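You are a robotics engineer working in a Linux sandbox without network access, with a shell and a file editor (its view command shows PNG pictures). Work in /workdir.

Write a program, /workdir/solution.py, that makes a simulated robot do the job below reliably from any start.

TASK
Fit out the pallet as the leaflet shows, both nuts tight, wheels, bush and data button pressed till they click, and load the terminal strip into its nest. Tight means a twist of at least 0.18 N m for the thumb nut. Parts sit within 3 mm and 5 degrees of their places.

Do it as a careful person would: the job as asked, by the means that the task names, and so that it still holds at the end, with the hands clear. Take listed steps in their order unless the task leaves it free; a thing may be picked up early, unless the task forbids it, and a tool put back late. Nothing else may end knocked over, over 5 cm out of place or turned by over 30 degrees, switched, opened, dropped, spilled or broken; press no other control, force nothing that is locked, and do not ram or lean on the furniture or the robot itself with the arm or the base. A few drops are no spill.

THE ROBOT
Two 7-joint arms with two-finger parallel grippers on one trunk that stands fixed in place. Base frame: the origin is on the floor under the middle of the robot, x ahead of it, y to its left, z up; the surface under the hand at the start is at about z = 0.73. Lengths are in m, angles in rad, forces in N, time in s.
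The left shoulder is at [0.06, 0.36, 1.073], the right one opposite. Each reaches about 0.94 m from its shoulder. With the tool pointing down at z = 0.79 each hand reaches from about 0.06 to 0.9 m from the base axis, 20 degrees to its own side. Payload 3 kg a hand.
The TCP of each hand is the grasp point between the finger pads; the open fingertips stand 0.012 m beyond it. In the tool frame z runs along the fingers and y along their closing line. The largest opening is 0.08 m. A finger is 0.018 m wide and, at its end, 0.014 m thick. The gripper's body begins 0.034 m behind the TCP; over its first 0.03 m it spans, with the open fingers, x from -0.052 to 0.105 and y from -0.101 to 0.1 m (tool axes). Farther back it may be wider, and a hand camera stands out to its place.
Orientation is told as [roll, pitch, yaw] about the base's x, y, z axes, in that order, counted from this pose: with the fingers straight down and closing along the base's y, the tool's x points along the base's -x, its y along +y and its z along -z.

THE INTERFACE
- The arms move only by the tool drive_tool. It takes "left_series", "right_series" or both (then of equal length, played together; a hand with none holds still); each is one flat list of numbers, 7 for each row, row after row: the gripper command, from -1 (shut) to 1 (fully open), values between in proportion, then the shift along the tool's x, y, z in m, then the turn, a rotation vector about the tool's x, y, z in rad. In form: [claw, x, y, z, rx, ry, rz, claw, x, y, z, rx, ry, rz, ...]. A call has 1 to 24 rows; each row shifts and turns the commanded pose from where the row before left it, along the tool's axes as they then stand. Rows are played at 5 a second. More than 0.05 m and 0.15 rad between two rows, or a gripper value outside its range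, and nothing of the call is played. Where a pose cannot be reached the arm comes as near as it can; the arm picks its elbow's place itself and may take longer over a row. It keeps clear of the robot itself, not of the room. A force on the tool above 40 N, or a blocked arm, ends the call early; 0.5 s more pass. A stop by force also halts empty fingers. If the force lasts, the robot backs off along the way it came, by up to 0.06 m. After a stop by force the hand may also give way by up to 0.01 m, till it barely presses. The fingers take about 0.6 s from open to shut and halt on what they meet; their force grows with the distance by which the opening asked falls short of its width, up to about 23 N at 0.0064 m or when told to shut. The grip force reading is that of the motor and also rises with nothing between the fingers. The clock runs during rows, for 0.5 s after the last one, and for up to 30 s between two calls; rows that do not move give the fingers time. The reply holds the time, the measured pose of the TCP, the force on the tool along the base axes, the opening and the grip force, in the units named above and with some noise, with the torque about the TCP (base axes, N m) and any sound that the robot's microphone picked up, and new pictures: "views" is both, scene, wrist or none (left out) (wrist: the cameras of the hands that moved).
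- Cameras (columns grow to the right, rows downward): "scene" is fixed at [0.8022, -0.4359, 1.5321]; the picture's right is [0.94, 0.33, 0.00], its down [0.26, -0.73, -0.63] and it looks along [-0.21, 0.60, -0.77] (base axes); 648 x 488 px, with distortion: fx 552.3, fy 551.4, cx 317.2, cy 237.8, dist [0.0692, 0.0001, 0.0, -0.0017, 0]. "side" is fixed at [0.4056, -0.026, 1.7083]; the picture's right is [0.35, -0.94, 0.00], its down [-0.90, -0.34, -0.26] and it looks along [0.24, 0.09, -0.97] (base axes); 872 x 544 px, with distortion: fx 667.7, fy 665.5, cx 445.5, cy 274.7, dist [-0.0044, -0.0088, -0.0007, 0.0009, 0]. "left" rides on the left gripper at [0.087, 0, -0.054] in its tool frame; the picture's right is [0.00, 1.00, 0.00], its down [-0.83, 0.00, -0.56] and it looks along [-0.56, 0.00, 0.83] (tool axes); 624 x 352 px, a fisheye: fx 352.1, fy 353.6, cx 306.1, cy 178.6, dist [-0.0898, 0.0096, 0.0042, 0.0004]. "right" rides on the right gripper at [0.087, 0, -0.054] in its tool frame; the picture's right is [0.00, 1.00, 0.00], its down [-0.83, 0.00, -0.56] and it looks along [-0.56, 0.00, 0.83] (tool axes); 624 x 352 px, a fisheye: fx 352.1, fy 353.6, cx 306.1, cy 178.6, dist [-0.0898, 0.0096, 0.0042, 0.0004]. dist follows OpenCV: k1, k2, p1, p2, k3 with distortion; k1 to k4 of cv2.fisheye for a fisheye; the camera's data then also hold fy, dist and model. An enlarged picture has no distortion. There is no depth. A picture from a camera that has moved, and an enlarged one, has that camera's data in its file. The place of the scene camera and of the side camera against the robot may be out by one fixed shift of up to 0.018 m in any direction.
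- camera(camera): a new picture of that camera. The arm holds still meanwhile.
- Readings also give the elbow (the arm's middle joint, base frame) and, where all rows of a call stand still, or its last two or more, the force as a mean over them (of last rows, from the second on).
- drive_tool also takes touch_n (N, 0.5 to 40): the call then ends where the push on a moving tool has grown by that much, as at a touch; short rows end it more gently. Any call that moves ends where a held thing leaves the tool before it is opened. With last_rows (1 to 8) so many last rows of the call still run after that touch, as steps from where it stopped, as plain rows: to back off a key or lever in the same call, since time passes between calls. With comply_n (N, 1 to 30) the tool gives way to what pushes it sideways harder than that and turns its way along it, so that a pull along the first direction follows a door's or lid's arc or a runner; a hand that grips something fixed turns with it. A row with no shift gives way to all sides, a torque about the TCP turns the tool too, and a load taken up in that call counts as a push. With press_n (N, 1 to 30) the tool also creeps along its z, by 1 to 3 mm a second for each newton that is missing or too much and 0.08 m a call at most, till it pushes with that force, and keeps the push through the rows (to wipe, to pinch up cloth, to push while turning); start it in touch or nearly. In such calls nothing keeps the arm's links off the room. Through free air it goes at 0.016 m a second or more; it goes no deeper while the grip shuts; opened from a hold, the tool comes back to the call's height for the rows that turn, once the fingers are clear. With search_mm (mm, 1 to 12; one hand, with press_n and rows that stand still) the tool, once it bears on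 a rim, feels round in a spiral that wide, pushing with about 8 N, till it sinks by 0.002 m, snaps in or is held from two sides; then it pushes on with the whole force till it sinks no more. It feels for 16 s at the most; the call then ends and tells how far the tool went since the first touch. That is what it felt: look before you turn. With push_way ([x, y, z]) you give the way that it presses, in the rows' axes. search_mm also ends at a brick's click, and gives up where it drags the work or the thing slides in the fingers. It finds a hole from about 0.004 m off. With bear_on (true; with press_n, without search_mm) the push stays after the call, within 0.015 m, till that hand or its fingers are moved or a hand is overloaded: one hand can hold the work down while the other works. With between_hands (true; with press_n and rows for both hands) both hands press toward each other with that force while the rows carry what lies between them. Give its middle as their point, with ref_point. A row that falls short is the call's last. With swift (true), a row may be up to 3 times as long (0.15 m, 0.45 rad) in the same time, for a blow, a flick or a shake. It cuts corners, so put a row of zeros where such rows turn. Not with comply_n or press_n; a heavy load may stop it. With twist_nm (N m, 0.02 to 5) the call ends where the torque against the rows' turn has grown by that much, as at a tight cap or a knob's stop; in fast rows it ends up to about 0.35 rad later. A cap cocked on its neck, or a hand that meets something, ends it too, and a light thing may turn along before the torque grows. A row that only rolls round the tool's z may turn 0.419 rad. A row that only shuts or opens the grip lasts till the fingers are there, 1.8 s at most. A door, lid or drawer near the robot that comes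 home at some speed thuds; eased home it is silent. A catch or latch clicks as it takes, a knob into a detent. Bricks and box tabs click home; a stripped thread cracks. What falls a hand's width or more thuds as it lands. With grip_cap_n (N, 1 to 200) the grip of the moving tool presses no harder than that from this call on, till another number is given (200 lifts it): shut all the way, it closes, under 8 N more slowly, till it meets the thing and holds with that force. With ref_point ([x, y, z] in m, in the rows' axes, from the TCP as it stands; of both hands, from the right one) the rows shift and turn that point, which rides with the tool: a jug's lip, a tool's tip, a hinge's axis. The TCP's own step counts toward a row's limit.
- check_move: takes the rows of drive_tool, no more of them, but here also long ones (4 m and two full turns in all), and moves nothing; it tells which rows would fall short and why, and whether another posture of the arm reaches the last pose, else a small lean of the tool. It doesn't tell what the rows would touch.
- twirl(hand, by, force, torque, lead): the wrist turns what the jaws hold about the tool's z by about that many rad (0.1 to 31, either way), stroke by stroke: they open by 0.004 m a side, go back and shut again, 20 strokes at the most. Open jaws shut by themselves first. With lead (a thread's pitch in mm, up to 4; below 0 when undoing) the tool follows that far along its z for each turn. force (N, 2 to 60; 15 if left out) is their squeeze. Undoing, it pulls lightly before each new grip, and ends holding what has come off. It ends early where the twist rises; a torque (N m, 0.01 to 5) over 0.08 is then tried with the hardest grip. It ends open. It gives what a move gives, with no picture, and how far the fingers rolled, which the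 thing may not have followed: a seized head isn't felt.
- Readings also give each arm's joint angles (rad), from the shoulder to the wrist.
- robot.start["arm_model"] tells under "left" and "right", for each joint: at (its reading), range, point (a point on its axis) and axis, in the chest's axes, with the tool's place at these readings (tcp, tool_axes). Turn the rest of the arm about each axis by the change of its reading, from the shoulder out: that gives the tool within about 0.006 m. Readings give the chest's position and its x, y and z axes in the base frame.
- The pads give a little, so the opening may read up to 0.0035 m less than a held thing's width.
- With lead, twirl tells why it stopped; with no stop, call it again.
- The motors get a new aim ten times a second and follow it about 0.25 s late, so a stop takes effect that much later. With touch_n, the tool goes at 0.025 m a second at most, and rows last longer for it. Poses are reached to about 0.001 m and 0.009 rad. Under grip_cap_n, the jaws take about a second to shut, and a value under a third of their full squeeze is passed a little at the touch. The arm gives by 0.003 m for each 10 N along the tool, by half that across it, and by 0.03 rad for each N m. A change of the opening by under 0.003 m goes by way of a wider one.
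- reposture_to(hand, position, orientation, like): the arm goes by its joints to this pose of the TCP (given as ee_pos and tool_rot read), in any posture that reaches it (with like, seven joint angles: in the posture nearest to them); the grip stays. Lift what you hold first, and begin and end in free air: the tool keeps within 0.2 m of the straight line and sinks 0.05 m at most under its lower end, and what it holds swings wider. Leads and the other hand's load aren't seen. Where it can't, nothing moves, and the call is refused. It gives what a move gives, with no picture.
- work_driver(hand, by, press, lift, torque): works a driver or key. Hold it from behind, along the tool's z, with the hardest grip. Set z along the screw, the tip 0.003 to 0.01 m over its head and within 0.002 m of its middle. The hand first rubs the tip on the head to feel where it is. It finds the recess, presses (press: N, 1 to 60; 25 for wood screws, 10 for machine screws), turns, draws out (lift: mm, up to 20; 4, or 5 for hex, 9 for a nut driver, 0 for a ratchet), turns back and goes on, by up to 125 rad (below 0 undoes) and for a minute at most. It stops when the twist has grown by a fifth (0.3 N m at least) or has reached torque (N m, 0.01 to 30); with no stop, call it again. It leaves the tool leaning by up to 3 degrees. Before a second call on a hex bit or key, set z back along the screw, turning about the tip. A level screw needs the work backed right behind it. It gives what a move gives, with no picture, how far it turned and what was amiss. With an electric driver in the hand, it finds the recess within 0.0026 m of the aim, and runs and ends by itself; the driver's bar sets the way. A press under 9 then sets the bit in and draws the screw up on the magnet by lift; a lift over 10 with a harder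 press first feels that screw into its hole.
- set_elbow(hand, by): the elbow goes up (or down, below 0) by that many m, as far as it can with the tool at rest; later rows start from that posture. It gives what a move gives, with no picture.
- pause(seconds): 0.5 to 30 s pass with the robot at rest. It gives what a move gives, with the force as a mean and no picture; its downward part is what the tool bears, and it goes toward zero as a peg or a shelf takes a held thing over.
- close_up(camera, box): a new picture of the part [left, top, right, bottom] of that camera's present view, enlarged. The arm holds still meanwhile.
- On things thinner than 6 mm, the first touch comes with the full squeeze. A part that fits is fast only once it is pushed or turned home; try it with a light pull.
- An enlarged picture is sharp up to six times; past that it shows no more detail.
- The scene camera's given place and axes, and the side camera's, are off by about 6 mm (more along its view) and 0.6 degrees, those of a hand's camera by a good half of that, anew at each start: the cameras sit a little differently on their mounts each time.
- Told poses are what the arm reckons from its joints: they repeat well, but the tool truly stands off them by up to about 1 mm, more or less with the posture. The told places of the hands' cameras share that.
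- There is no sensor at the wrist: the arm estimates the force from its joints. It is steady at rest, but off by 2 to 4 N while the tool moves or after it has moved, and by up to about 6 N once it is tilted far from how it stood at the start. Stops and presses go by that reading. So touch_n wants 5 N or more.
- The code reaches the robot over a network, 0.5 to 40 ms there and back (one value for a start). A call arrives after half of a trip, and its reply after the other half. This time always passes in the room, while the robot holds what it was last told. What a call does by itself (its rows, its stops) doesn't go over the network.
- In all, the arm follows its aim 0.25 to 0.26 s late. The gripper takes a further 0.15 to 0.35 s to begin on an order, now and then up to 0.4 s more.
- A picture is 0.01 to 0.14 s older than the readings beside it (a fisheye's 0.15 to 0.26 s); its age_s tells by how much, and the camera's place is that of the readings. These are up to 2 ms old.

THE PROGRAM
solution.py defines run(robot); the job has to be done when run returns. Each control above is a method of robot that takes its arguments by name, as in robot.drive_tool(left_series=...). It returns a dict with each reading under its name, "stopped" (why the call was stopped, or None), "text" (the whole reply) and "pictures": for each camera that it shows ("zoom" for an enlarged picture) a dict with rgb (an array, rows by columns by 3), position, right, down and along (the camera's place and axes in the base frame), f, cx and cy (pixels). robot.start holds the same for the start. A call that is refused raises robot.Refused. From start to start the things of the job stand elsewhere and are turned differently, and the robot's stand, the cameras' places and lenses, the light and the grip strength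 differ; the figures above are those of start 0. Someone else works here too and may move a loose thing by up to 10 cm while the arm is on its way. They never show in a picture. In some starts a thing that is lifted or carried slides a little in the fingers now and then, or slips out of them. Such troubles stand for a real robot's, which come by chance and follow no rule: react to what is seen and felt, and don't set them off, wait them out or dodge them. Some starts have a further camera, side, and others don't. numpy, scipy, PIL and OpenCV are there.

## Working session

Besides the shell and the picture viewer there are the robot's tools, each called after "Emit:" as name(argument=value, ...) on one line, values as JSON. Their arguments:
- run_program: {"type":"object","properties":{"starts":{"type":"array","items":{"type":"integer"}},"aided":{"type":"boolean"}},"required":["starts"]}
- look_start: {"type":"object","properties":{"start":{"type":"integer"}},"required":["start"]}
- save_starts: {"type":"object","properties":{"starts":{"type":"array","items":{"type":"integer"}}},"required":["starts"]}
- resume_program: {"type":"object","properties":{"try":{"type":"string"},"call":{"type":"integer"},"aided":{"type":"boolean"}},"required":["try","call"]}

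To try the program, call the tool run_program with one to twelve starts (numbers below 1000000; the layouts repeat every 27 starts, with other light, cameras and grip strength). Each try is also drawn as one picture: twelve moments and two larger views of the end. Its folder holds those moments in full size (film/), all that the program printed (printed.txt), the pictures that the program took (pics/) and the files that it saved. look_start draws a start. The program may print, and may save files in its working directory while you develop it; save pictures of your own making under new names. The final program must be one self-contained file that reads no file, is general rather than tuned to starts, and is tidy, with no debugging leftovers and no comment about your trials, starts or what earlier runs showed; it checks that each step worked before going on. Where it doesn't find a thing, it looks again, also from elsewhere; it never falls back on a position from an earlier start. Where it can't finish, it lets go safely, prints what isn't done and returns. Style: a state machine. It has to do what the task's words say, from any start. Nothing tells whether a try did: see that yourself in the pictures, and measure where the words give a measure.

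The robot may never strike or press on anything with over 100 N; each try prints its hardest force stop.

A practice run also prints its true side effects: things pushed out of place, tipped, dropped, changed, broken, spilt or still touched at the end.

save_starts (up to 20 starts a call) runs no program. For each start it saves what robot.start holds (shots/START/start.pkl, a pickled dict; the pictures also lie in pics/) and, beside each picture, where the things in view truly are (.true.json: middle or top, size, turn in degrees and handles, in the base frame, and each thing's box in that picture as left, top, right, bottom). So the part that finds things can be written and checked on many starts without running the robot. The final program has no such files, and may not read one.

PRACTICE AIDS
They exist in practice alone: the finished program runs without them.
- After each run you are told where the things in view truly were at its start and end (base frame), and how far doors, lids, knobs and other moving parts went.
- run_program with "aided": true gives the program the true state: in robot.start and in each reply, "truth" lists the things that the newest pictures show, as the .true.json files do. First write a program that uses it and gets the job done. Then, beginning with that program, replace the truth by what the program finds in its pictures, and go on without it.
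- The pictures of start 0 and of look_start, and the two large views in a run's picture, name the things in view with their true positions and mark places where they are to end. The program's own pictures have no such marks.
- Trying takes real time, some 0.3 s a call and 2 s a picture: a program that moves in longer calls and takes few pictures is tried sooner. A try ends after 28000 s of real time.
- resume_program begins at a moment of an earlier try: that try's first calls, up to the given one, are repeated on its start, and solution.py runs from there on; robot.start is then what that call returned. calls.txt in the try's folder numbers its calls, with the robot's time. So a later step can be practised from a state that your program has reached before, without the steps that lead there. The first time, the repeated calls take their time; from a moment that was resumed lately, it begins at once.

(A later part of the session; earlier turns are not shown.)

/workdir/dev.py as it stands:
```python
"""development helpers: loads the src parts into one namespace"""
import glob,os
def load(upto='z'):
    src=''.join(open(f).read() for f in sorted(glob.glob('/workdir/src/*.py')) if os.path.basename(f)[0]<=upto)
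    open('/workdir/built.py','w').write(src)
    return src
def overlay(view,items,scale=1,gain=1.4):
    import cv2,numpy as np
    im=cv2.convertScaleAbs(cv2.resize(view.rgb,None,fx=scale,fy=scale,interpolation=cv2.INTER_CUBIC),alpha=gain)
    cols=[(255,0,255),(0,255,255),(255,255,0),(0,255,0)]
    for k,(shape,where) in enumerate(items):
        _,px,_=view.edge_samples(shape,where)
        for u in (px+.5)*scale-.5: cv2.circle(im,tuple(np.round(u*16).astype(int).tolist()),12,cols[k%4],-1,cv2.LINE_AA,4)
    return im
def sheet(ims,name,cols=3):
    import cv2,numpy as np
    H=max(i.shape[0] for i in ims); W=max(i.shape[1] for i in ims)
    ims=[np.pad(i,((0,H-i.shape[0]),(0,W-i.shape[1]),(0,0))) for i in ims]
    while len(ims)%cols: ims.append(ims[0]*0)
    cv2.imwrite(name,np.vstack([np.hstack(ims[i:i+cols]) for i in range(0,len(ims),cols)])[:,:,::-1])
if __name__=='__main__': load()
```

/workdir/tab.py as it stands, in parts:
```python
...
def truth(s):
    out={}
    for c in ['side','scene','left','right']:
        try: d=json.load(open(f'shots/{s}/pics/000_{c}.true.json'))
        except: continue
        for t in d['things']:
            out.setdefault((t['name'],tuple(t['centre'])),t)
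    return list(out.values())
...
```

```bash
cd /workdir; cat src/a_geometry.py src/b_shapes.py
```

```text
import itertools
import math
import re

import cv2
import numpy as np
from scipy.ndimage import gaussian_filter1d
from scipy.spatial.transform import Rotation

MM = 0.001
DEG = math.pi / 180
UP = np.array([0.0, 0.0, 1.0])
HANDS = ("left", "right")


# ---------------------------------------------------------------- rigid poses

def turn(vector):
    """Rotation matrix of a rotation vector."""
    return cv2.Rodrigues(np.asarray(vector, float))[0]


def turn_vector(rotation):
    return Rotation.from_matrix(rotation).as_rotvec()


def about_x(angle):
    return turn([angle, 0, 0])


def about_y(angle):
    return turn([0, angle, 0])


def about_z(angle):
    return turn([0, 0, angle])


def pose(position=(0, 0, 0), rotation=None):
    matrix = np.eye(4)
    matrix[:3, 3] = position
    if rotation is not None:
        matrix[:3, :3] = rotation
    return matrix


def inverse(p):
    return pose(-p[:3, :3].T @ p[:3, 3], p[:3, :3].T)


def apply(p, points):
    return np.asarray(points) @ p[:3, :3].T + p[:3, 3]


def shifted(p, vector):
    return pose(p[:3, 3] + vector, p[:3, :3])


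def raised(p, height):
    return shifted(p, height * UP)


def unit(vector):
    return vector / (np.linalg.norm(vector, axis=-1, keepdims=True) + 1e-12)


def wrap(angle):
    return (angle + math.pi) % (2 * math.pi) - math.pi


def yaw_of(p):
    return math.atan2(p[1, 0], p[0, 0])


def angle_between(a, b):
    return math.acos(np.clip(unit(a) @ unit(b), -1, 1))


def swing(a, b):
    """Smallest rotation that takes direction a to direction b."""
    axis = np.cross(a, b)
    if np.linalg.norm(axis) < 1e-9:
        axis = np.cross(a, [1, 0, 0] if abs(a[0]) < 0.9 else [0, 1, 0])
    return turn(unit(axis) * angle_between(a, b))


def distance(p, q):
    return float(np.linalg.norm(p[:3, 3] - q[:3, 3]))


TOOL_DOWN = np.diag([-1.0, 1.0, -1.0])


def tool_rotation(yaw, lean=0.0):
    """Fingers down, turned by yaw; a positive lean tips the hand toward its camera's side."""
    return about_z(yaw) @ about_y(-lean) @ TOOL_DOWN


# ---------------------------------------------------------------- models of the parts

class Shape:
    """A part as the edges that a camera sees and the solids that hide things. Built in mm."""

    def __init__(self, spacing):
        self.spacing = spacing
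        self.edges = np.zeros((0, 4, 3))  # point, tangent and the normals of the two faces
        self.walls = []                   # upright cylinders whose outline is an edge
        self.solids = []                  # (is round, middle, half size)

    def _add_edges(self, points, *directions):
        columns = [points * MM] + [np.broadcast_to(d, points.shape) for d in directions]
        self.edges = np.concatenate([self.edges, np.stack(columns, 1)])
        return self

    def ring(self, radius, z, at=(0, 0), faces=(90, 0)):
        """A level circle; its faces' normals rise by these angles from straight outward."""
        count = max(10, round(2 * math.pi * radius / min(self.spacing, 1.5)))
        angles = np.arange(count) * 2 * math.pi / count
        out = np.c_[np.cos(angles), np.sin(angles), np.zeros(count)]
        normals = [out * math.cos(a * DEG) + UP * math.sin(a * DEG) for a in faces]
        return self._add_edges(out * radius + [*at, z], np.cross(UP, out), *normals)

    def line(self, start, end, normal_a, normal_b):
        start, end = np.array(start, float), np.array(end, float)
        count = max(3, round(np.linalg.norm(end - start) / self.spacing))
        points = start + np.outer((np.arange(count) + 0.5) / count, end - start)
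        return self._add_edges(points, unit(end - start), normal_a, normal_b)

    def recess(self, middle, half, z):
        """The rim of a rectangular hole in a level face."""
        (x, y), (dx, dy) = middle, half
        for side in (-1, 1):
            self.line((x + side * dx, y - dy, z), (x + side * dx, y + dy, z), UP, UP)
            self.line((x - dx, y + side * dy, z), (x + dx, y + side * dy, z), UP, UP)
        return self

    def solid(self, is_round, middle, half):
        self.solids.append((is_round, np.array(middle) * MM, np.array(half) * MM))
        return self

    def cylinder(self, radius, bottom, top, at=(0, 0)):
        self.walls.append((np.array(at) * MM, radius * MM, bottom * MM, top * MM))
        return self.solid(True, (*at, (bottom + top) / 2), (radius, radius, (top - bottom) / 2))

    def block(self, half_x, half_y, bottom, top, foot=True):
        middle = np.array([0, 0, (bottom + top) / 2])
        half = np.array([half_x, half_y, (top - bottom) / 2])
        axes = np.eye(3)
        for along, (a, b) in enumerate(((1, 2), (0, 2), (0, 1))):
            for sa, sb in itertools.product((-1, 1), repeat=2):
                if foot or (b == 2 and sb > 0):
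                    centre = middle + half * (sa * axes[a] + sb * axes[b])
                    reach = half * axes[along]
                    self.line(centre - reach, centre + reach, sa * axes[a], sb * axes[b])
        return self.solid(False, middle, half)

    def seen_edges(self, eye):
        """Points and tangents of the edges that show from eye, all in the part's frame."""
        sight = eye - self.edges[:, 0]
        facing = np.maximum((sight * self.edges[:, 2]).sum(1), (sight * self.edges[:, 3]).sum(1))
        points, tangents = [self.edges[facing > 0, 0]], [self.edges[facing > 0, 1]]
        for at, radius, bottom, top in self.walls:
            offset = eye[:2] - at
            if np.linalg.norm(offset) > 2 * radius:
                bearing = math.atan2(offset[1], offset[0])
                spread = math.acos(radius / np.linalg.norm(offset))
                count = max(3, round((top - bottom) / (min(self.spacing, 1.5) * MM)))
                heights = bottom + (np.arange(count) + 0.5) / count * (top - bottom)
                for angle in (bearing - spread, bearing + spread):
                    foot = at + radius * np.array([math.cos(angle), math.sin(angle)])
                    points.append(np.c_[np.tile(foot, (count, 1)), heights])
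                    tangents.append(np.tile(UP, (count, 1)))
        points, tangents = np.vstack(points), np.vstack(tangents)
        shown = ~self.hides(points, eye, -0.15 * MM)
        return points[shown], tangents[shown]

    def hides(self, points, eye, margin):
        """Which sight lines from the points to eye cross a solid grown by margin."""
        ray = eye - points
        ray[np.abs(ray) < 1e-9] = 1e-9
        hidden = np.zeros(len(points), bool)
        for is_round, middle, half in self.solids:
            start, size = points - middle, half + margin
            low, high = (-size - start) / ray, (size - start) / ray
            enter = np.maximum(np.minimum(low, high).max(1), 0)
            leave = np.minimum(np.maximum(low, high).min(1), 1)
            if is_round:
                a = (ray[:, :2] ** 2).sum(1)
                b = (ray[:, :2] * start[:, :2]).sum(1)
                root = np.sqrt(np.maximum(b * b - a * ((start[:, :2] ** 2).sum(1) - size[0] ** 2), 0))
                enter, leave = np.maximum(enter, (-b - root) / a), np.minimum(leave, (root - b) / a)
            hidden |= leave > enter
        return hidden

    def hulls(self):
        """The corner points of each solid."""
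        angles = np.arange(24) * 15 * DEG
        circle = np.array([(math.cos(a), math.sin(a), z) for z in (-1, 1) for a in angles])
        cube = np.array(list(itertools.product((-1, 1), repeat=3)))
        return [middle + half * (circle if is_round else cube) for is_round, middle, half in self.solids]


# Places on the pallet in mm: x away from the robot, y to its left, z from the plate's top.
PLATE_HALF = (66, 81)
PLATE_THICKNESS = 17
DOWEL_HOLES = ((18.5, 30), (18.5, -30))
STUDS = ((0, 62), (0, -62))
POSTS = ((54, 69), (54, -69), (-54, 69), (-54, -69))
BUSH_HOLE = (-49.1, -26)
BUTTON_HOLE = (49, 0)
FLAG_SLOT = (-50, 24)
POCKET = (-7, 0)


def pallet_shape():
    shape = Shape(3).block(*PLATE_HALF, -PLATE_THICKNESS, 0, foot=False)
    shape.recess(FLAG_SLOT, (2.43, 13.5), 0).ring(6.5, 0, BUSH_HOLE).ring(5.25, 0, BUTTON_HOLE)
    for at in DOWEL_HOLES:
        shape.ring(4.27, 0, at)
    for at in POSTS:
        shape.cylinder(4, 1.5, 14, at).ring(2.8, 15.2, at).solid(True, (*at, 14.5), (3, 3, 0.6))
    for at in STUDS:
        shape.solid(True, (*at, 15), (3, 3, 15))
    return shape


def nest_shape():
    shape = Shape(2.5).block(28, 76, -8, 8).recess(POCKET, (15.5, 44.5), 8)
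    for at in DOWEL_HOLES:
        shape.ring(4.6, 8, at, (90, 90)).ring(4.6, -8, at, (-90, -90))
    for at in STUDS:
        shape.ring(4.15, 8, at, (90, 90)).ring(4.15, -8, at, (-90, -90))
    return shape


def strip_shape():
    shape = Shape(2).block(15, 44, -8, 8)
    for side, index in itertools.product((-1, 1), range(12)):
        shape.ring(1.9, 8.05, (side * 9.85, (index - 5.5) * 7.22), (90, 90))
    return shape


def dowel_shape():
    shape = Shape(1).cylinder(4, -16.6, 16.6)
    for end in (-1, 1):
        shape.ring(2.8, 18 * end, faces=(90 * end, 45 * end)).solid(True, (0, 0, 17.3 * end), (2.8, 2.8, 0.7))
    return shape


def wheel_shape():
    shape = Shape(1).cylinder(13, -5, 5)
    for end in (-1, 1):
        shape.ring(12.85, 5.85 * end, faces=(90 * end, 0)).ring(4.25, 5 * end, faces=(135 * end, 135 * end))
    return shape


def nut_shape():
    shape = Shape(1).cylinder(12.7, -5, 5).cylinder(7, -10, -5)
    shape.ring(12.5, 5).ring(12.5, -5, faces=(-90, 0)).ring(3.4, 5, faces=(90, 90))
    return shape.ring(7, -10, faces=(-90, 0)).ring(3.4, -10, faces=(-90, -90))


def bush_shape():
    shape = Shape(1).cylinder(9, -6, 5).cylinder(6, -14.3, -6)
    shape.ring(8.85, 5.85).ring(9, -6, faces=(-90, 0)).ring(4, 5, faces=(135, 135))
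    return shape.ring(5.8, -14.6, faces=(-90, 0))


def button_shape():
    shape = Shape(1).cylinder(12, -5.5, 4).cylinder(5, -13.8, -5.5)
    shape.ring(10.5, 5.5, faces=(90, 45)).ring(12, 4, faces=(45, 0)).ring(12, -5.5, faces=(-90, 0))
    return shape.ring(4.8, -14.1, faces=(-90, 0)).solid(True, (0, 0, 4.7), (10.5, 10.5, 0.8))


def flag_shape():
    return Shape(1).block(1.9, 12.9, -16.8, 16.8)
```

```bash
cd /workdir; cat src/c_vision.py src/d_arm.py; cat xl.py tab.py mos.py
```

```text
# ---------------------------------------------------------------- pictures and model fitting

class View:
    """A picture with its camera, and the things known to stand in front of others in it."""

    def __init__(self, picture, correction=None):
        self.picture = picture
        self.rgb = picture["rgb"]
        axes = np.column_stack([picture[key] for key in ("right", "down", "along")])
        self.told = pose(picture["position"], Rotation.from_matrix(axes).as_matrix())
        self.pose = self.told if correction is None else self.told @ correction
        self.focal = np.array([picture["f"], picture.get("fy", picture["f"])])
        self.centre = np.array([picture["cx"], picture["cy"]])
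        self.size = np.array(self.rgb.shape[1::-1])
        self.lens = picture["dist"] if picture.get("model") == "fisheye" else None
        self.log = np.log(cv2.GaussianBlur(self.rgb.astype(np.float32), (0, 0), 0.7) + 12)
        self.screens = []

    @property
    def eye(self):
        return self.pose[:3, 3]

    def project(self, points):
        return pixels_of(apply(inverse(self.pose), np.atleast_2d(points)), self.focal, self.centre, self.lens)

    def ray(self, pixel):
        flat = (np.asarray(pixel) - self.centre) / self.focal
        if self.lens is not None:
            flat = cv2.fisheye.undistortPoints(flat.reshape(1, 1, 2), np.eye(3), np.array(self.lens))[0, 0]
        return unit(self.pose[:3, :3] @ np.append(flat, 1))

    def on_level(self, pixel, height):
        ray = self.ray(pixel)
        return self.eye + ray * (height - self.eye[2]) / ray[2]

    def pixel_size(self, point):
        return np.linalg.norm(point - self.eye) / self.focal[0]

    def shows(self, points):
        """Which points are inside the picture and not behind a known thing."""
        pixels = self.project(points)
        shown = (pixels > 3).all(1) & (pixels < self.size - 4).all(1)
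        for shape, where in self.screens:
            back = inverse(where)
            shown &= ~shape.hides(apply(back, points), apply(back, self.eye), 0.4 * MM)
        return shown

    def edge_samples(self, shape, where):
        """The part's edges in view: their points in space, their pixels and their normals there."""
        points, tangents = shape.seen_edges(apply(inverse(where), self.eye))
        points, tangents = apply(where, points), tangents @ where[:3, :3].T
        shown = self.shows(points)
        points, tangents = points[shown], tangents[shown]
        pixels = self.project(points)
        along = unit(self.project(points + 0.1 * MM * tangents) - pixels)
        return points, pixels, np.c_[-along[:, 1], along[:, 0]]

    def slopes_across(self, pixels, normals, reach, blur):
        """Colour change per pixel along each normal, at the returned offsets."""
        step = max(0.5, blur / 2)
        count = math.ceil((reach + 2 * blur + 1) / step)
        offsets = np.arange(-count, count + 1) * step
        line = pixels[:, None] + normals[:, None] * offsets[:, None]
        along = np.c_[normals[:, 1], -normals[:, 0]][:, None]
        profile = sum(cv2.remap(self.log, (line + side * along).astype(np.float32), None, cv2.INTER_LINEAR,
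                                borderMode=cv2.BORDER_REPLICATE) for side in (-3, -1.5, 0, 1.5, 3)) / 5
        slope = gaussian_filter1d(profile, blur / step, axis=1, order=1) / step
        return offsets, np.linalg.norm(slope, axis=2)

    def nearest_edges(self, pixels, normals, reach):
        """For each pixel the offset of the best edge within reach, and that edge's clearness."""
        blur = max(0.8, reach / 8)
        offsets, slope = self.slopes_across(pixels, normals, reach, blur)
        inner = slope[:, 1:-1]
        peak = (inner >= slope[:, 2:]) & (inner >= slope[:, :-2]) & (np.abs(offsets[1:-1]) <= reach)
        best = np.argmax(peak * inner * np.exp(-(offsets[1:-1] / reach) ** 2), 1)
        rows = np.arange(len(pixels))
        before, top, after = (slope[rows, best + k] for k in range(3))
        fine = np.clip((before - after) / np.minimum(2 * (before - 2 * top + after), -1e-9), -0.5, 0.5)
        contrast = top * math.hypot(blur, 1.1)
        clearness = peak[rows, best] * np.clip((contrast - 0.025) / 0.045, 0, 1)
        return offsets[best + 1] + fine * (offsets[1] - offsets[0]), clearness


def pixels_of(local, focal, centre, lens):
    """Pixels of points given in a camera's frame; lens holds a fisheye's coefficients."""
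    if lens is None:
        return local[:, :2] / np.maximum(local[:, 2:], 1e-3) * focal + centre
    radius = np.linalg.norm(local[:, :2], axis=1) + 1e-12
    angle = np.arctan2(radius, local[:, 2])
    bent = angle * (1 + sum(k * angle ** (2 * i + 2) for i, k in enumerate(lens)))
    return local[:, :2] * (bent / radius)[:, None] * focal + centre


def edge_equations(view, shape, where, reach):
    """Linearised edge errors in m: their points, their gradients in space, their values, weights."""
    points, pixels, normals = view.edge_samples(shape, where)
    if len(points) == 0:
        return points, points, np.zeros(0), np.zeros(0)
    size = view.pixel_size(where[:3, 3])
    offsets, clearness = view.nearest_edges(pixels, normals, max(reach / size, 2))
    gradient = np.stack([((view.project(points + 1e-5 * axis) - pixels) * normals).sum(1) / 1e-5
                         for axis in np.eye(3)], 1)
    return points, gradient * size, offsets * size, clearness


def robust_solve(rows, errors, weights, scale, prior_rows, prior_errors):
    """Least squares that discounts errors beyond scale; the prior's rows are in standard deviations."""
    step = np.zeros(rows.shape[1])
    for widen in (3, 2, 1, 1):
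        weight = weights / (1 + ((errors - rows @ step) / (scale * widen)) ** 2) / (3 * scale) ** 2
        normal = (rows.T * weight) @ rows + prior_rows.T @ prior_rows
        step = np.linalg.solve(normal, (rows.T * weight) @ errors + prior_rows.T @ prior_errors)
    return step


def nudged(where, step):
    return pose(where[:3, 3] + step[:3], turn(step[3:]) @ where[:3, :3])


def difference(a, b):
    """Shift and turn, along the base axes, from pose b to pose a."""
    return np.r_[a[:3, 3] - b[:3, 3], turn_vector(a[:3, :3] @ b[:3, :3].T)]


def fit(shape, start, views, slack, reaches=(2, 1.2, 0.7, 0.4), axes=None, prior=None):
    """Refines a pose by the part's edges. slack is how far (mm, degrees) it may differ from the prior
    along and about the axes. Returns the pose and the share of its edges that were found."""
    prior = start if prior is None else prior
    axes = np.eye(3) if axes is None else axes
    prior_rows = np.kron(np.eye(2), axes.T) / (np.array(slack) * np.repeat([MM, DEG], 3))[:, None]
    where = start
    for reach in np.array(reaches) * MM:
        points, gradient, errors, weights = (
            np.concatenate(part) for part in zip(*(edge_equations(v, shape, where, reach) for v in views)))
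        if weights.sum() < 8:
            return where, 0.0
        rows = np.c_[gradient, np.cross(points - where[:3, 3], gradient)]
        pull = prior_rows @ difference(prior, where)
        where = nudged(where, robust_solve(rows, errors, weights, reach / 4, prior_rows, pull))
    return where, agreement(shape, where, views)


def agreement(shape, where, views):
    """The share of the part's edges that the pictures show where they should be."""
    found, total = 0.0, 0
    for view in views:
        tolerance = max(0.3 * MM, 0.9 * view.pixel_size(where[:3, 3]))
        _, _, errors, clearness = edge_equations(view, shape, where, 1.5 * tolerance)
        found += (clearness * (np.abs(errors) < tolerance)).sum()
        total += len(errors)
    return found / max(total, 20)


def calibrate(views, shape, start):
    """How a hand's camera truly sits, from pictures of one still part: (correction, part's pose)."""
    correction, where = np.eye(4), start
    spread = np.r_[[5 * MM] * 3, [0.6 * DEG] * 3, [30 * MM] * 3, [0.1 * DEG] * 2, 10 * DEG]
    for reach in np.array([5, 3, 2, 1.2, 0.8, 0.6, 0.6]) * MM:
        blocks = []
        for view in views:
            view.pose = view.told @ correction
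            points, gradient, errors, weights = edge_equations(view, shape, where, reach)
            local, slope = apply(inverse(view.pose), points), gradient @ view.pose[:3, :3]
            blocks.append(np.c_[-slope, -np.cross(local, slope), gradient,
                                np.cross(points - where[:3, 3], gradient), errors, weights])
        table = np.vstack(blocks)
        pull = np.r_[difference(np.eye(4), correction), difference(start, where)] / spread
        step = robust_solve(table[:, :12], table[:, 12], table[:, 13], reach / 3, np.diag(1 / spread), pull)
        correction = correction @ pose(step[:3], turn(step[3:6]))
        where = nudged(where, step[6:])
    for view in views:
        view.pose = view.told @ correction
    return correction, where


# ---------------------------------------------------------------- the arms

class Mishap(Exception):
    """A step did not work out; the state machine takes stock and goes on from there."""


FINGER_TIP = 12.5 * MM
WRIST_BEHIND, WRIST_ASIDE = 0.207, 0.088
UPPER_ARM, FOREARM = 0.327, 0.393
LONGEST_SHIFT, LONGEST_TURN, LONGEST_ROLL, MOST_ROWS = 0.045, 0.14, 0.4, 24


class Arm:
    """One arm: where it stands, where it was told to go, and its camera."""

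    def __init__(self, robot, hand, readings):
        self.robot, self.hand, self.readings = robot, hand, readings
        self.side = 1 if hand == "left" else -1
        model = robot.start["arm_model"][hand]
        self.shoulder = np.array(robot.start["chest position"]) + model["point"][0]
        self.roll_range = model["range"][6]
        self.rest_joints = list(readings[hand + "_joint angles"])
        self.aim = self.pose
        self.claw = 1.0
        self.camera = View(robot.start["pictures"][hand])
        self.mount = inverse(self.pose) @ self.camera.told
        self.correction = np.eye(4)

    @property
    def pose(self):
        rotation = Rotation.from_euler("xyz", self.readings[self.hand + "_tool_rot"]).as_matrix()
        return pose(self.readings[self.hand + "_ee_pos"], rotation @ TOOL_DOWN)

    @property
    def opening(self):
        return self.readings[self.hand + "_opening"]

    @property
    def twist(self):
        return self.readings[self.hand + "_ft_torque"][2]

    def note(self, reply):
        """Keeps the readings of a reply, and the sounds heard so far."""
        self.readings.update({key: value for key, value in reply.items() if key.startswith(HANDS)})
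        self.readings["sounds"] += re.findall(r"heard: (.*)", reply["text"])
        return reply

    def set_opening(self, width):
        self.claw = float(np.clip(width / 0.04 - 1, -1, 1))

    def still(self, count):
        return [[self.claw] + [0.0] * 6] * count

    def rows_to(self, goal, step=LONGEST_SHIFT, turn_step=LONGEST_TURN):
        """Rows that take the commanded pose straight to the goal."""
        start, rows = self.aim, []
        change = difference(goal, start)
        count = max(1, math.ceil(np.linalg.norm(change[:3]) / step), math.ceil(np.linalg.norm(change[3:]) / turn_step))
        for index in range(1, count + 1):
            local = inverse(self.aim) @ nudged(start, change * index / count)
            row = np.r_[local[:3, 3], turn_vector(local[:3, :3])].round(4)
            self.aim = self.aim @ pose(row[:3], turn(row[3:]))
            rows.append([self.claw, *row.tolist()])
        return rows

    def play(self, rows, **options):
        """Plays rows. Returns why they were stopped, or None."""
        for first in range(0, len(rows), MOST_ROWS):
            series = [number for row in rows[first:first + MOST_ROWS] for number in row]
            reply = self.note(self.robot.drive_tool(**{self.hand + "_series": series}, **options))
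            if "out of reach" in reply["text"] or reply["stopped"]:
                self.aim = self.pose
                return reply["stopped"] or "out of reach"
        return None

    def move(self, *goals, step=LONGEST_SHIFT, settle=0):
        """Moves through free air."""
        stop = self.play([row for goal in goals for row in self.rows_to(goal, step)] + self.still(settle))
        if stop:
            raise Mishap(f"the {self.hand} arm was stopped: {stop}")
        if settle:
            error = difference(self.pose, self.aim)
            self.aim = nudged(self.aim, error * (1 if np.linalg.norm(error[:3]) > 1.5 * MM else 0.3))

    def looking_at(self, point, reach, rotation):
        """The tool's pose, turned so, that has the point in the middle of the picture at that distance."""
        return pose(point - rotation @ apply(self.mount, [0, 0, reach]), rotation)

    def overview(self):
        return View(self.robot.camera(camera=self.hand)["pictures"][self.hand], self.correction)

    def close_up(self, point, radius):
        """An enlarged picture of a ball round the point."""
        camera = self.camera
        local = apply(inverse(self.pose @ self.mount), [point])
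        half = np.clip(radius / np.linalg.norm(local) * camera.focal[0], 52, camera.size[1] / 2)
        middle = np.clip(pixels_of(local, camera.focal, camera.centre, camera.lens)[0], half, camera.size - half)
        box = np.r_[middle - half, middle + half].round().astype(int).tolist()
        return View(self.robot.close_up(camera=self.hand, box=box)["pictures"]["zoom"], self.correction)
"""experiment helpers"""
import sys; sys.path.insert(0,'/workdir')
import dev; exec(dev.load('c'))
import pickle,re
np.set_printoptions(precision=2,suppress=True,linewidth=200)
ALONG=np.array([-0.5625,0,0.8268]); CAM=pose((0.0867,0,-0.0536),np.column_stack([[0,1,0],np.cross(ALONG,[0,1,0]),ALONG]))
LENS=[-0.0898,0.0096,0.0042,0.0004]
class A:
    def __init__(s,robot,h,shared):
        s.r=robot; s.h=h; s.sh=shared; s.aim=s.pose; s.grip=min(1,shared['last'][h+'_opening']/0.04-1); s.corr=np.eye(4)
    @property
    def last(s): return s.sh['last']
    @property
    def pose(s): return pose(s.last[s.h+'_ee_pos'],Rotation.from_euler('xyz',s.last[s.h+'_tool_rot']).as_matrix()@TOOL_DOWN)
    @property
    def force(s): return np.array(s.last[s.h+'_wrist_force'])
    @property
    def opening(s): return s.last[s.h+'_opening']
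    def rows(s,a,b,step=0.045):
        rv=turn_vector(a[:3,:3].T@b[:3,:3]); d=b[:3,3]-a[:3,3]
        n=int(max(1,np.ceil(np.linalg.norm(d)/step),np.ceil(np.linalg.norm(rv)/0.14)))
        return [[s.grip,*((a[:3,:3]@turn(rv*i/n)).T@d/n),*(rv/n)] for i in range(n)]
    def send(s,rows,**kw):
        for i in range(0,len(rows),24):
            s.sh['last']=s.r.drive_tool(**{s.h+'_series':[float(x) for r in rows[i:i+24] for x in r]},**kw); s.sh['n']+=1
            if s.last['stopped']: break
        return s.last
    def go(s,*goals,step=0.045,still=0,frm=None,**kw):
        a=s.aim if frm is None else frm; rows=[]; a0=a
        for b in goals: rows+=s.rows(a,b,step); a=b
        s.aim=a
        r=s.send(rows+[[s.grip,0,0,0,0,0,0]]*still,**kw)
        if r['stopped'] or 'press_n' in kw or 'comply_n' in kw:
            if "row's line" in (r['stopped'] or '') and len(goals)==1:
                u=unit(a[:3,3]-a0[:3,3]); s.aim=shifted(a,u*((s.pose[:3,3]-a[:3,3])@u))
            else: s.aim=s.pose
        return r
    def press(s,n,rows=4,**kw):
        r=s.send([[s.grip,0,0,0,0,0,0]]*rows,press_n=n,**kw); s.aim=s.pose; return r
    def pick(s,g,w,up=0.06):
        s.grip=min(1,(w+0.016)/0.04-1); s.go(raised(s.aim,max(0,0.85-s.aim[2,3])),raised(g,0.08),g); s.jaw(0); s.say('shut'); s.go(raised(g,up))
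    def release(s,extra=0.008,up=0.06):
        s.jaw(s.opening+extra); s.go(raised(s.aim,up))
    def truth(s,*names):
        s.jaw(s.grip*0.04+0.04,views='scene')
        for t in s.last['truth']:
            if any(n in t['name'] for n in names): print('   T',t['name'],t['centre'],t['yaw'],t['tilt'],t["foot_top_z"],t["size"],{k:v for k,v in t.items() if k not in('name','centre','size','yaw','tilt','foot_top_z','box')})
    def exact(s,b,n=3):
        for i in range(n):
            s.go(b,still=2)
            if distance(b,s.pose)<0.15*MM: break
    def jaw(s,w,n=1,**kw):
        s.grip=max(-1,min(1,w/0.04-1)); return s.send([[s.grip,0,0,0,0,0,0]]*n,**kw)
    def call(s,name,**kw):
        s.sh['last']=getattr(s.r,name)(**kw); s.sh['n']+=1; s.aim=s.pose; return s.last
    def zoom(s,P,rad):
        c=s.pose@CAM; loc=apply(inverse(c),np.atleast_2d(P)); uv=pixels_of(loc,np.array([352.1,353.6]),np.array([306.1,178.6]),LENS)[0]
        r=min(rad/np.linalg.norm(loc)*352,176); uv=np.clip(uv,r,np.array([624,352])-r)
        z=s.r.close_up(camera=s.h,box=[int(round(x)) for x in (uv[0]-r,uv[1]-r,uv[0]+r,uv[1]+r)])['pictures']['zoom']; s.sh['n']+=1
        return z
    def say(s,tag,text=True):
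        l=s.last; t=l['text']; extra=[x for x in t.split('\n') if not re.match(r'(time_s|left_|right_|chest|truth|left joints|right joints|stops so far)',x.strip())]
        print(f"[{s.sh['n']}] {tag}",s.pose[:3,3]*1e3,np.array(l[s.h+'_tool_rot'])/DEG,'F',s.force,'T',np.array(l[s.h+'_ft_torque']),'op %.1f gf %.1f'%(s.opening*1e3,l[s.h+'_finger_force']),'|'.join(extra)[:400] if text else '')
def arms(robot):
    sh={'last':robot.start,'n':0}; return A(robot,'left',sh),A(robot,'right',sh)
def tp(p,yaw=0,lean=0): return pose(p,tool_rotation(yaw*DEG,lean*DEG))
def look(P,dist,yaw,lean=0):
    R=tool_rotation(yaw*DEG,lean*DEG); return pose(np.array(P)-R@(ALONG*dist+CAM[:3,3]),R)
import json,glob,sys,pickle
import numpy as np
def truth(s):
    out={}
    for c in ['side','scene','left','right']:
        try: d=json.load(open(f'shots/{s}/pics/000_{c}.true.json'))
        except: continue
        for t in d['things']:
            out.setdefault((t['name'],tuple(t['centre'])),t)
    return list(out.values())
if __name__=='__main__':
  for s in list(range(31))+[54,81,1001,52344,777777]:
    T=truth(s)
    d=pickle.load(open(f'shots/{s}/start.pkl','rb'))
    print('---',s,d['chest position'],d['left_ee_pos'],d['right_ee_pos'],d['pictures']['left']['f'],d['pictures']['right']['f'])
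    by={}
    for t in T: by.setdefault(t['name'],[]).append(t)
    for n,l in sorted(by.items()):
        if 'hose' in n: continue
        print('  ',n,' | '.join(f"{t['centre']} y{t['yaw']:.0f}"+(f" T{t['tilt']}" if t['tilt'] else '') for t in l))
import sys
from PIL import Image, ImageDraw
# usage: mos.py out cols size rot files...
out,cols,size,rot=sys.argv[1],int(sys.argv[2]),int(sys.argv[3]),int(sys.argv[4]); fs=sys.argv[5:]
ims=[Image.open(f).convert('RGB') for f in fs]
ims=[i.rotate(rot) if rot else i for i in ims]
ims=[i.resize((size,int(i.size[1]*size/i.size[0]))) for i in ims]
H=max(i.size[1] for i in ims)
W=Image.new('RGB',(cols*size,((len(fs)+cols-1)//cols)*H))
for k,(i,f) in enumerate(zip(ims,fs)):
    ImageDraw.Draw(i).text((3,3),'/'.join(f.split('/')[-3:]).replace('pics/',''),fill=(255,255,0))
    W.paste(i,((k%cols)*size,(k//cols)*H))
W.save(out)
```

```bash
cd /workdir; ls runs/020_start108 runs/020_start108/film; tail -8 runs/020_start108/calls.txt | cut -c1-300; cat runs/020_start108/printed.txt | tail -20
```

```text
runs/020_start108:
calls.txt
film
film.png
pics
printed.txt
solution.py

runs/020_start108/film:
00_0s.png
01_0s.png
02_7s.png
03_7s.png
04_7s.png
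05_12s.png
06_12s.png
07_18s.png
08_18s.png
09_18s.png
10_22s.png
11_22s.png
14 9.8 s close_up
15 12.4 s drive_tool
16 12.4 s close_up
17 15.5 s drive_tool
18 15.5 s close_up
19 18.3 s drive_tool
20 18.3 s close_up
21 21.9 s drive_tool
Traceback (most recent call last):
  File "solution.py", line 22, in run
    a.move(raised(a.aim,0.06),park(a))
    ~~~~~~^^^^^^^^^^^^^^^^^^^^^^^^^^^^
  File "<string>", line 534, in move
<run_path>.Mishap: the left arm was stopped: stopped in row 15 (left hand): the force on the tool passed its limit at 40 N (the readings are from after the stop); the commanded pose is now the measured one
```

View /workdir/runs/020_start108/film.png

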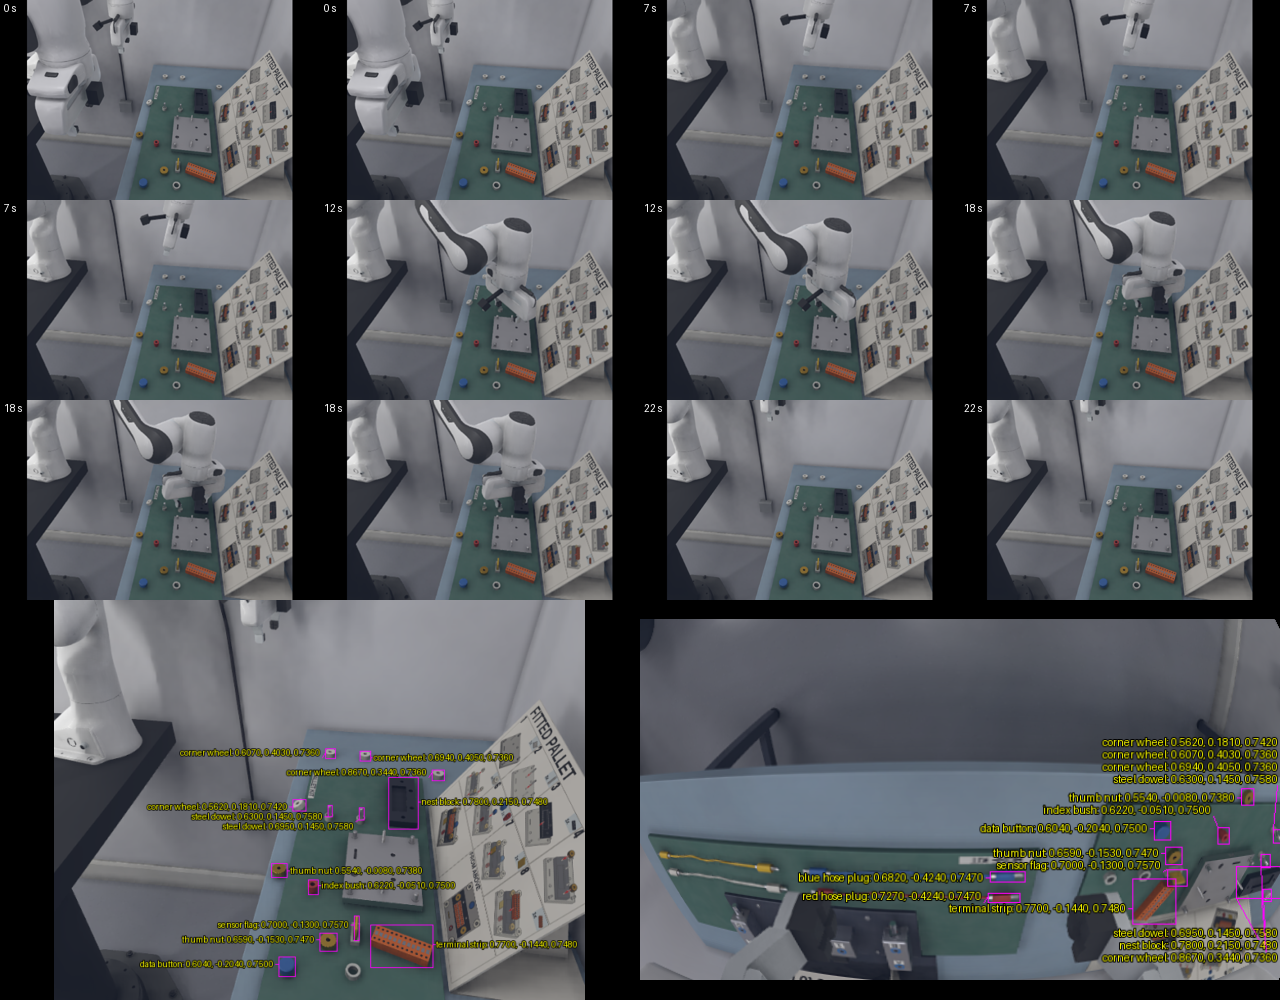

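```bash
cd /workdir; python mos.py v/m.png 3 430 0 runs/020_start108/film/11_22s.png runs/020_start116/film/11*.png runs/020_start119/film/11*.png runs/020_start128/film/11*.png runs/020_start121/film/11*.png runs/020_start110/film/11*.png; for s in 108 110 112 116 119 121 124 128 130 131 132 133; do echo $s $(ls runs/020_start$s/pics | grep -c png) $(ls runs/020_start$s/pics | grep png | grep -v zoom | tr '\n' ' '); done
```

```text
108 17 000_left.png 000_right.png 000_scene.png 000_side.png 003_left.png 009_left.png
110 26 000_left.png 000_right.png 000_scene.png 000_side.png 003_left.png 009_left.png 027_right.png 031_right.png
112 14 000_left.png 000_right.png 000_scene.png 000_side.png 003_left.png 009_left.png
116 17 000_left.png 000_right.png 000_scene.png 000_side.png 003_left.png 007_left.png
119 18 000_left.png 000_right.png 000_scene.png 000_side.png 003_left.png 008_left.png
121 29 000_left.png 000_right.png 000_scene.png 000_side.png 003_left.png 007_left.png 026_right.png 031_right.png
124 25 000_left.png 000_right.png 000_scene.png 000_side.png 003_left.png 009_left.png 028_right.png 033_right.png
128 17 000_left.png 000_right.png 000_scene.png 000_side.png 003_left.png 007_left.png
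130 25 000_left.png 000_right.png 000_scene.png 000_side.png 003_left.png 008_left.png 026_right.png 031_right.png
131 13 000_left.png 000_right.png 000_scene.png 000_side.png 004_left.png 007_left.png
132 26 000_left.png 000_right.png 000_scene.png 000_side.png 004_left.png 010_left.png 028_right.png 031_right.png
133 25 000_left.png 000_right.png 000_scene.png 000_side.png 003_left.png 007_left.png 027_right.png 030_right.png
```

View /workdir/v/m.png

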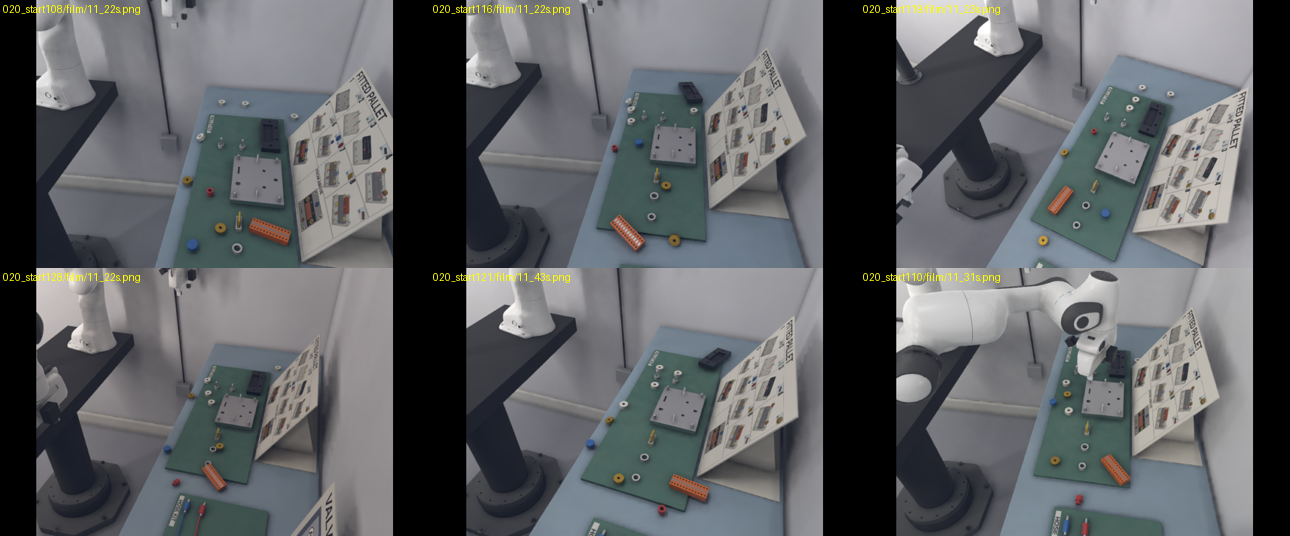

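```bash
cd /workdir; python mos.py v/m.png 2 624 180 runs/020_start110/pics/0{03,09}_left.png runs/020_start110/pics/0{31,27}_right.png runs/020_start132/pics/0{04,10}_left.png runs/020_start132/pics/0{31,28}_right.png
```

```text
(no output)
```

View /workdir/v/m.png

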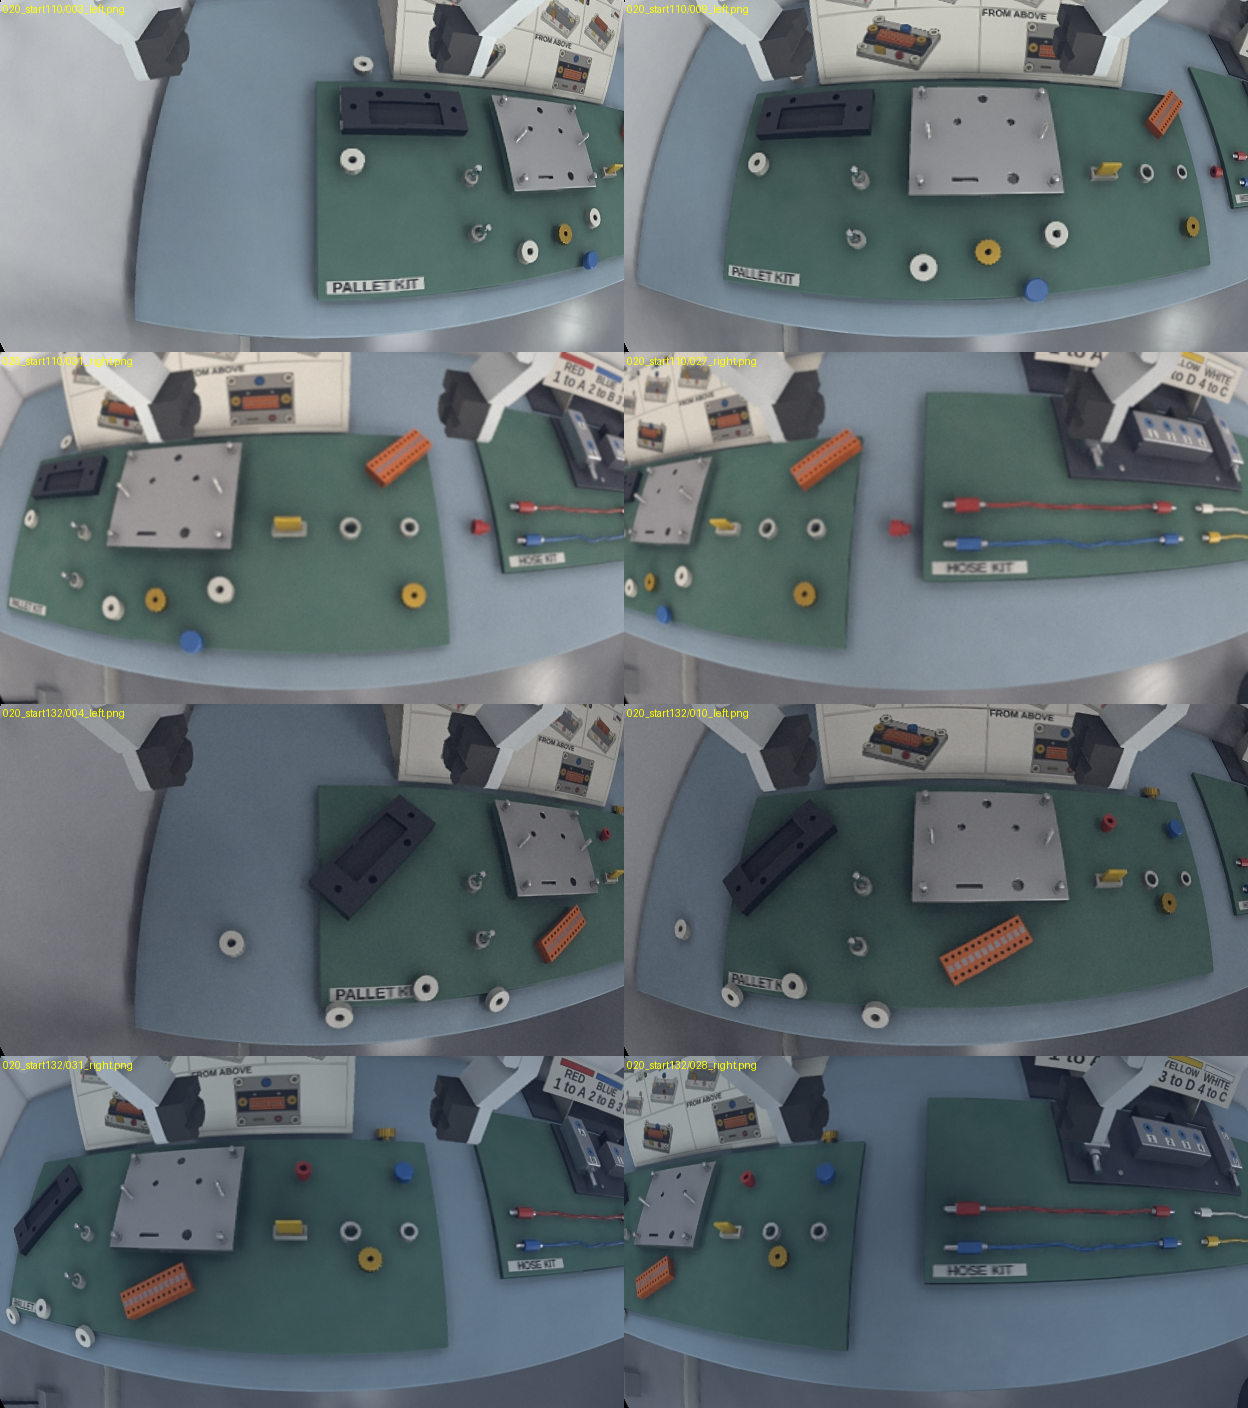

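```bash
cd /workdir; python mos.py v/m.png 3 430 0 runs/020_start130/film/0{0,2,4,6,8}_*.png runs/020_start130/film/11*.png runs/020_start112/film/0{0,4}_*.png runs/020_start112/film/11*.png; python - <<'E'
import tab
for s in range(27):
    T=tab.truth(s); f=[t for t in T if 'flag' in t['name']][0]['centre']; c,y0=f[0],f[1]+0.14
    L=[t for t in T if 'leaf' in t['name'] or 'sheet' in t['name']]
    print(s,round(c,3),round(y0,3),[(t['name'][:8],round(t['centre'][0]-c,3),round(t['centre'][1]-y0,3),t['yaw']) for t in L], sorted({t['name'] for t in T}) if s==0 else '')
E
```

```text
0 0.7 0.01 [] ['blue hose plug', 'corner wheel', 'data button', 'index bush', 'nest block', 'pallet kit board', 'red hose plug', 'sensor flag', 'steel dowel', 'terminal strip', 'thumb nut']
1 0.7 0.06 [] 
2 0.7 0.11 [] 
3 0.75 0.06 [] 
4 0.8 0.06 [] 
5 0.75 0.06 [] 
6 0.7 0.16 [] 
7 0.7 0.06 [] 
8 0.75 0.01 [] 
9 0.75 0.11 [] 
10 0.7 0.01 [] 
11 0.7 0.01 [] 
12 0.7 0.01 [] 
13 0.7 0.06 [] 
14 0.7 0.01 [] 
15 0.75 0.06 [] 
16 0.75 0.06 [] 
17 0.7 0.01 [] 
18 0.75 0.01 [] 
19 0.7 0.16 [] 
20 0.75 0.01 [] 
21 0.75 0.11 [] 
22 0.75 0.06 [] 
23 0.8 0.01 [] 
24 0.7 0.11 [] 
25 0.75 0.11 [] 
26 0.7 0.16 [] 
```

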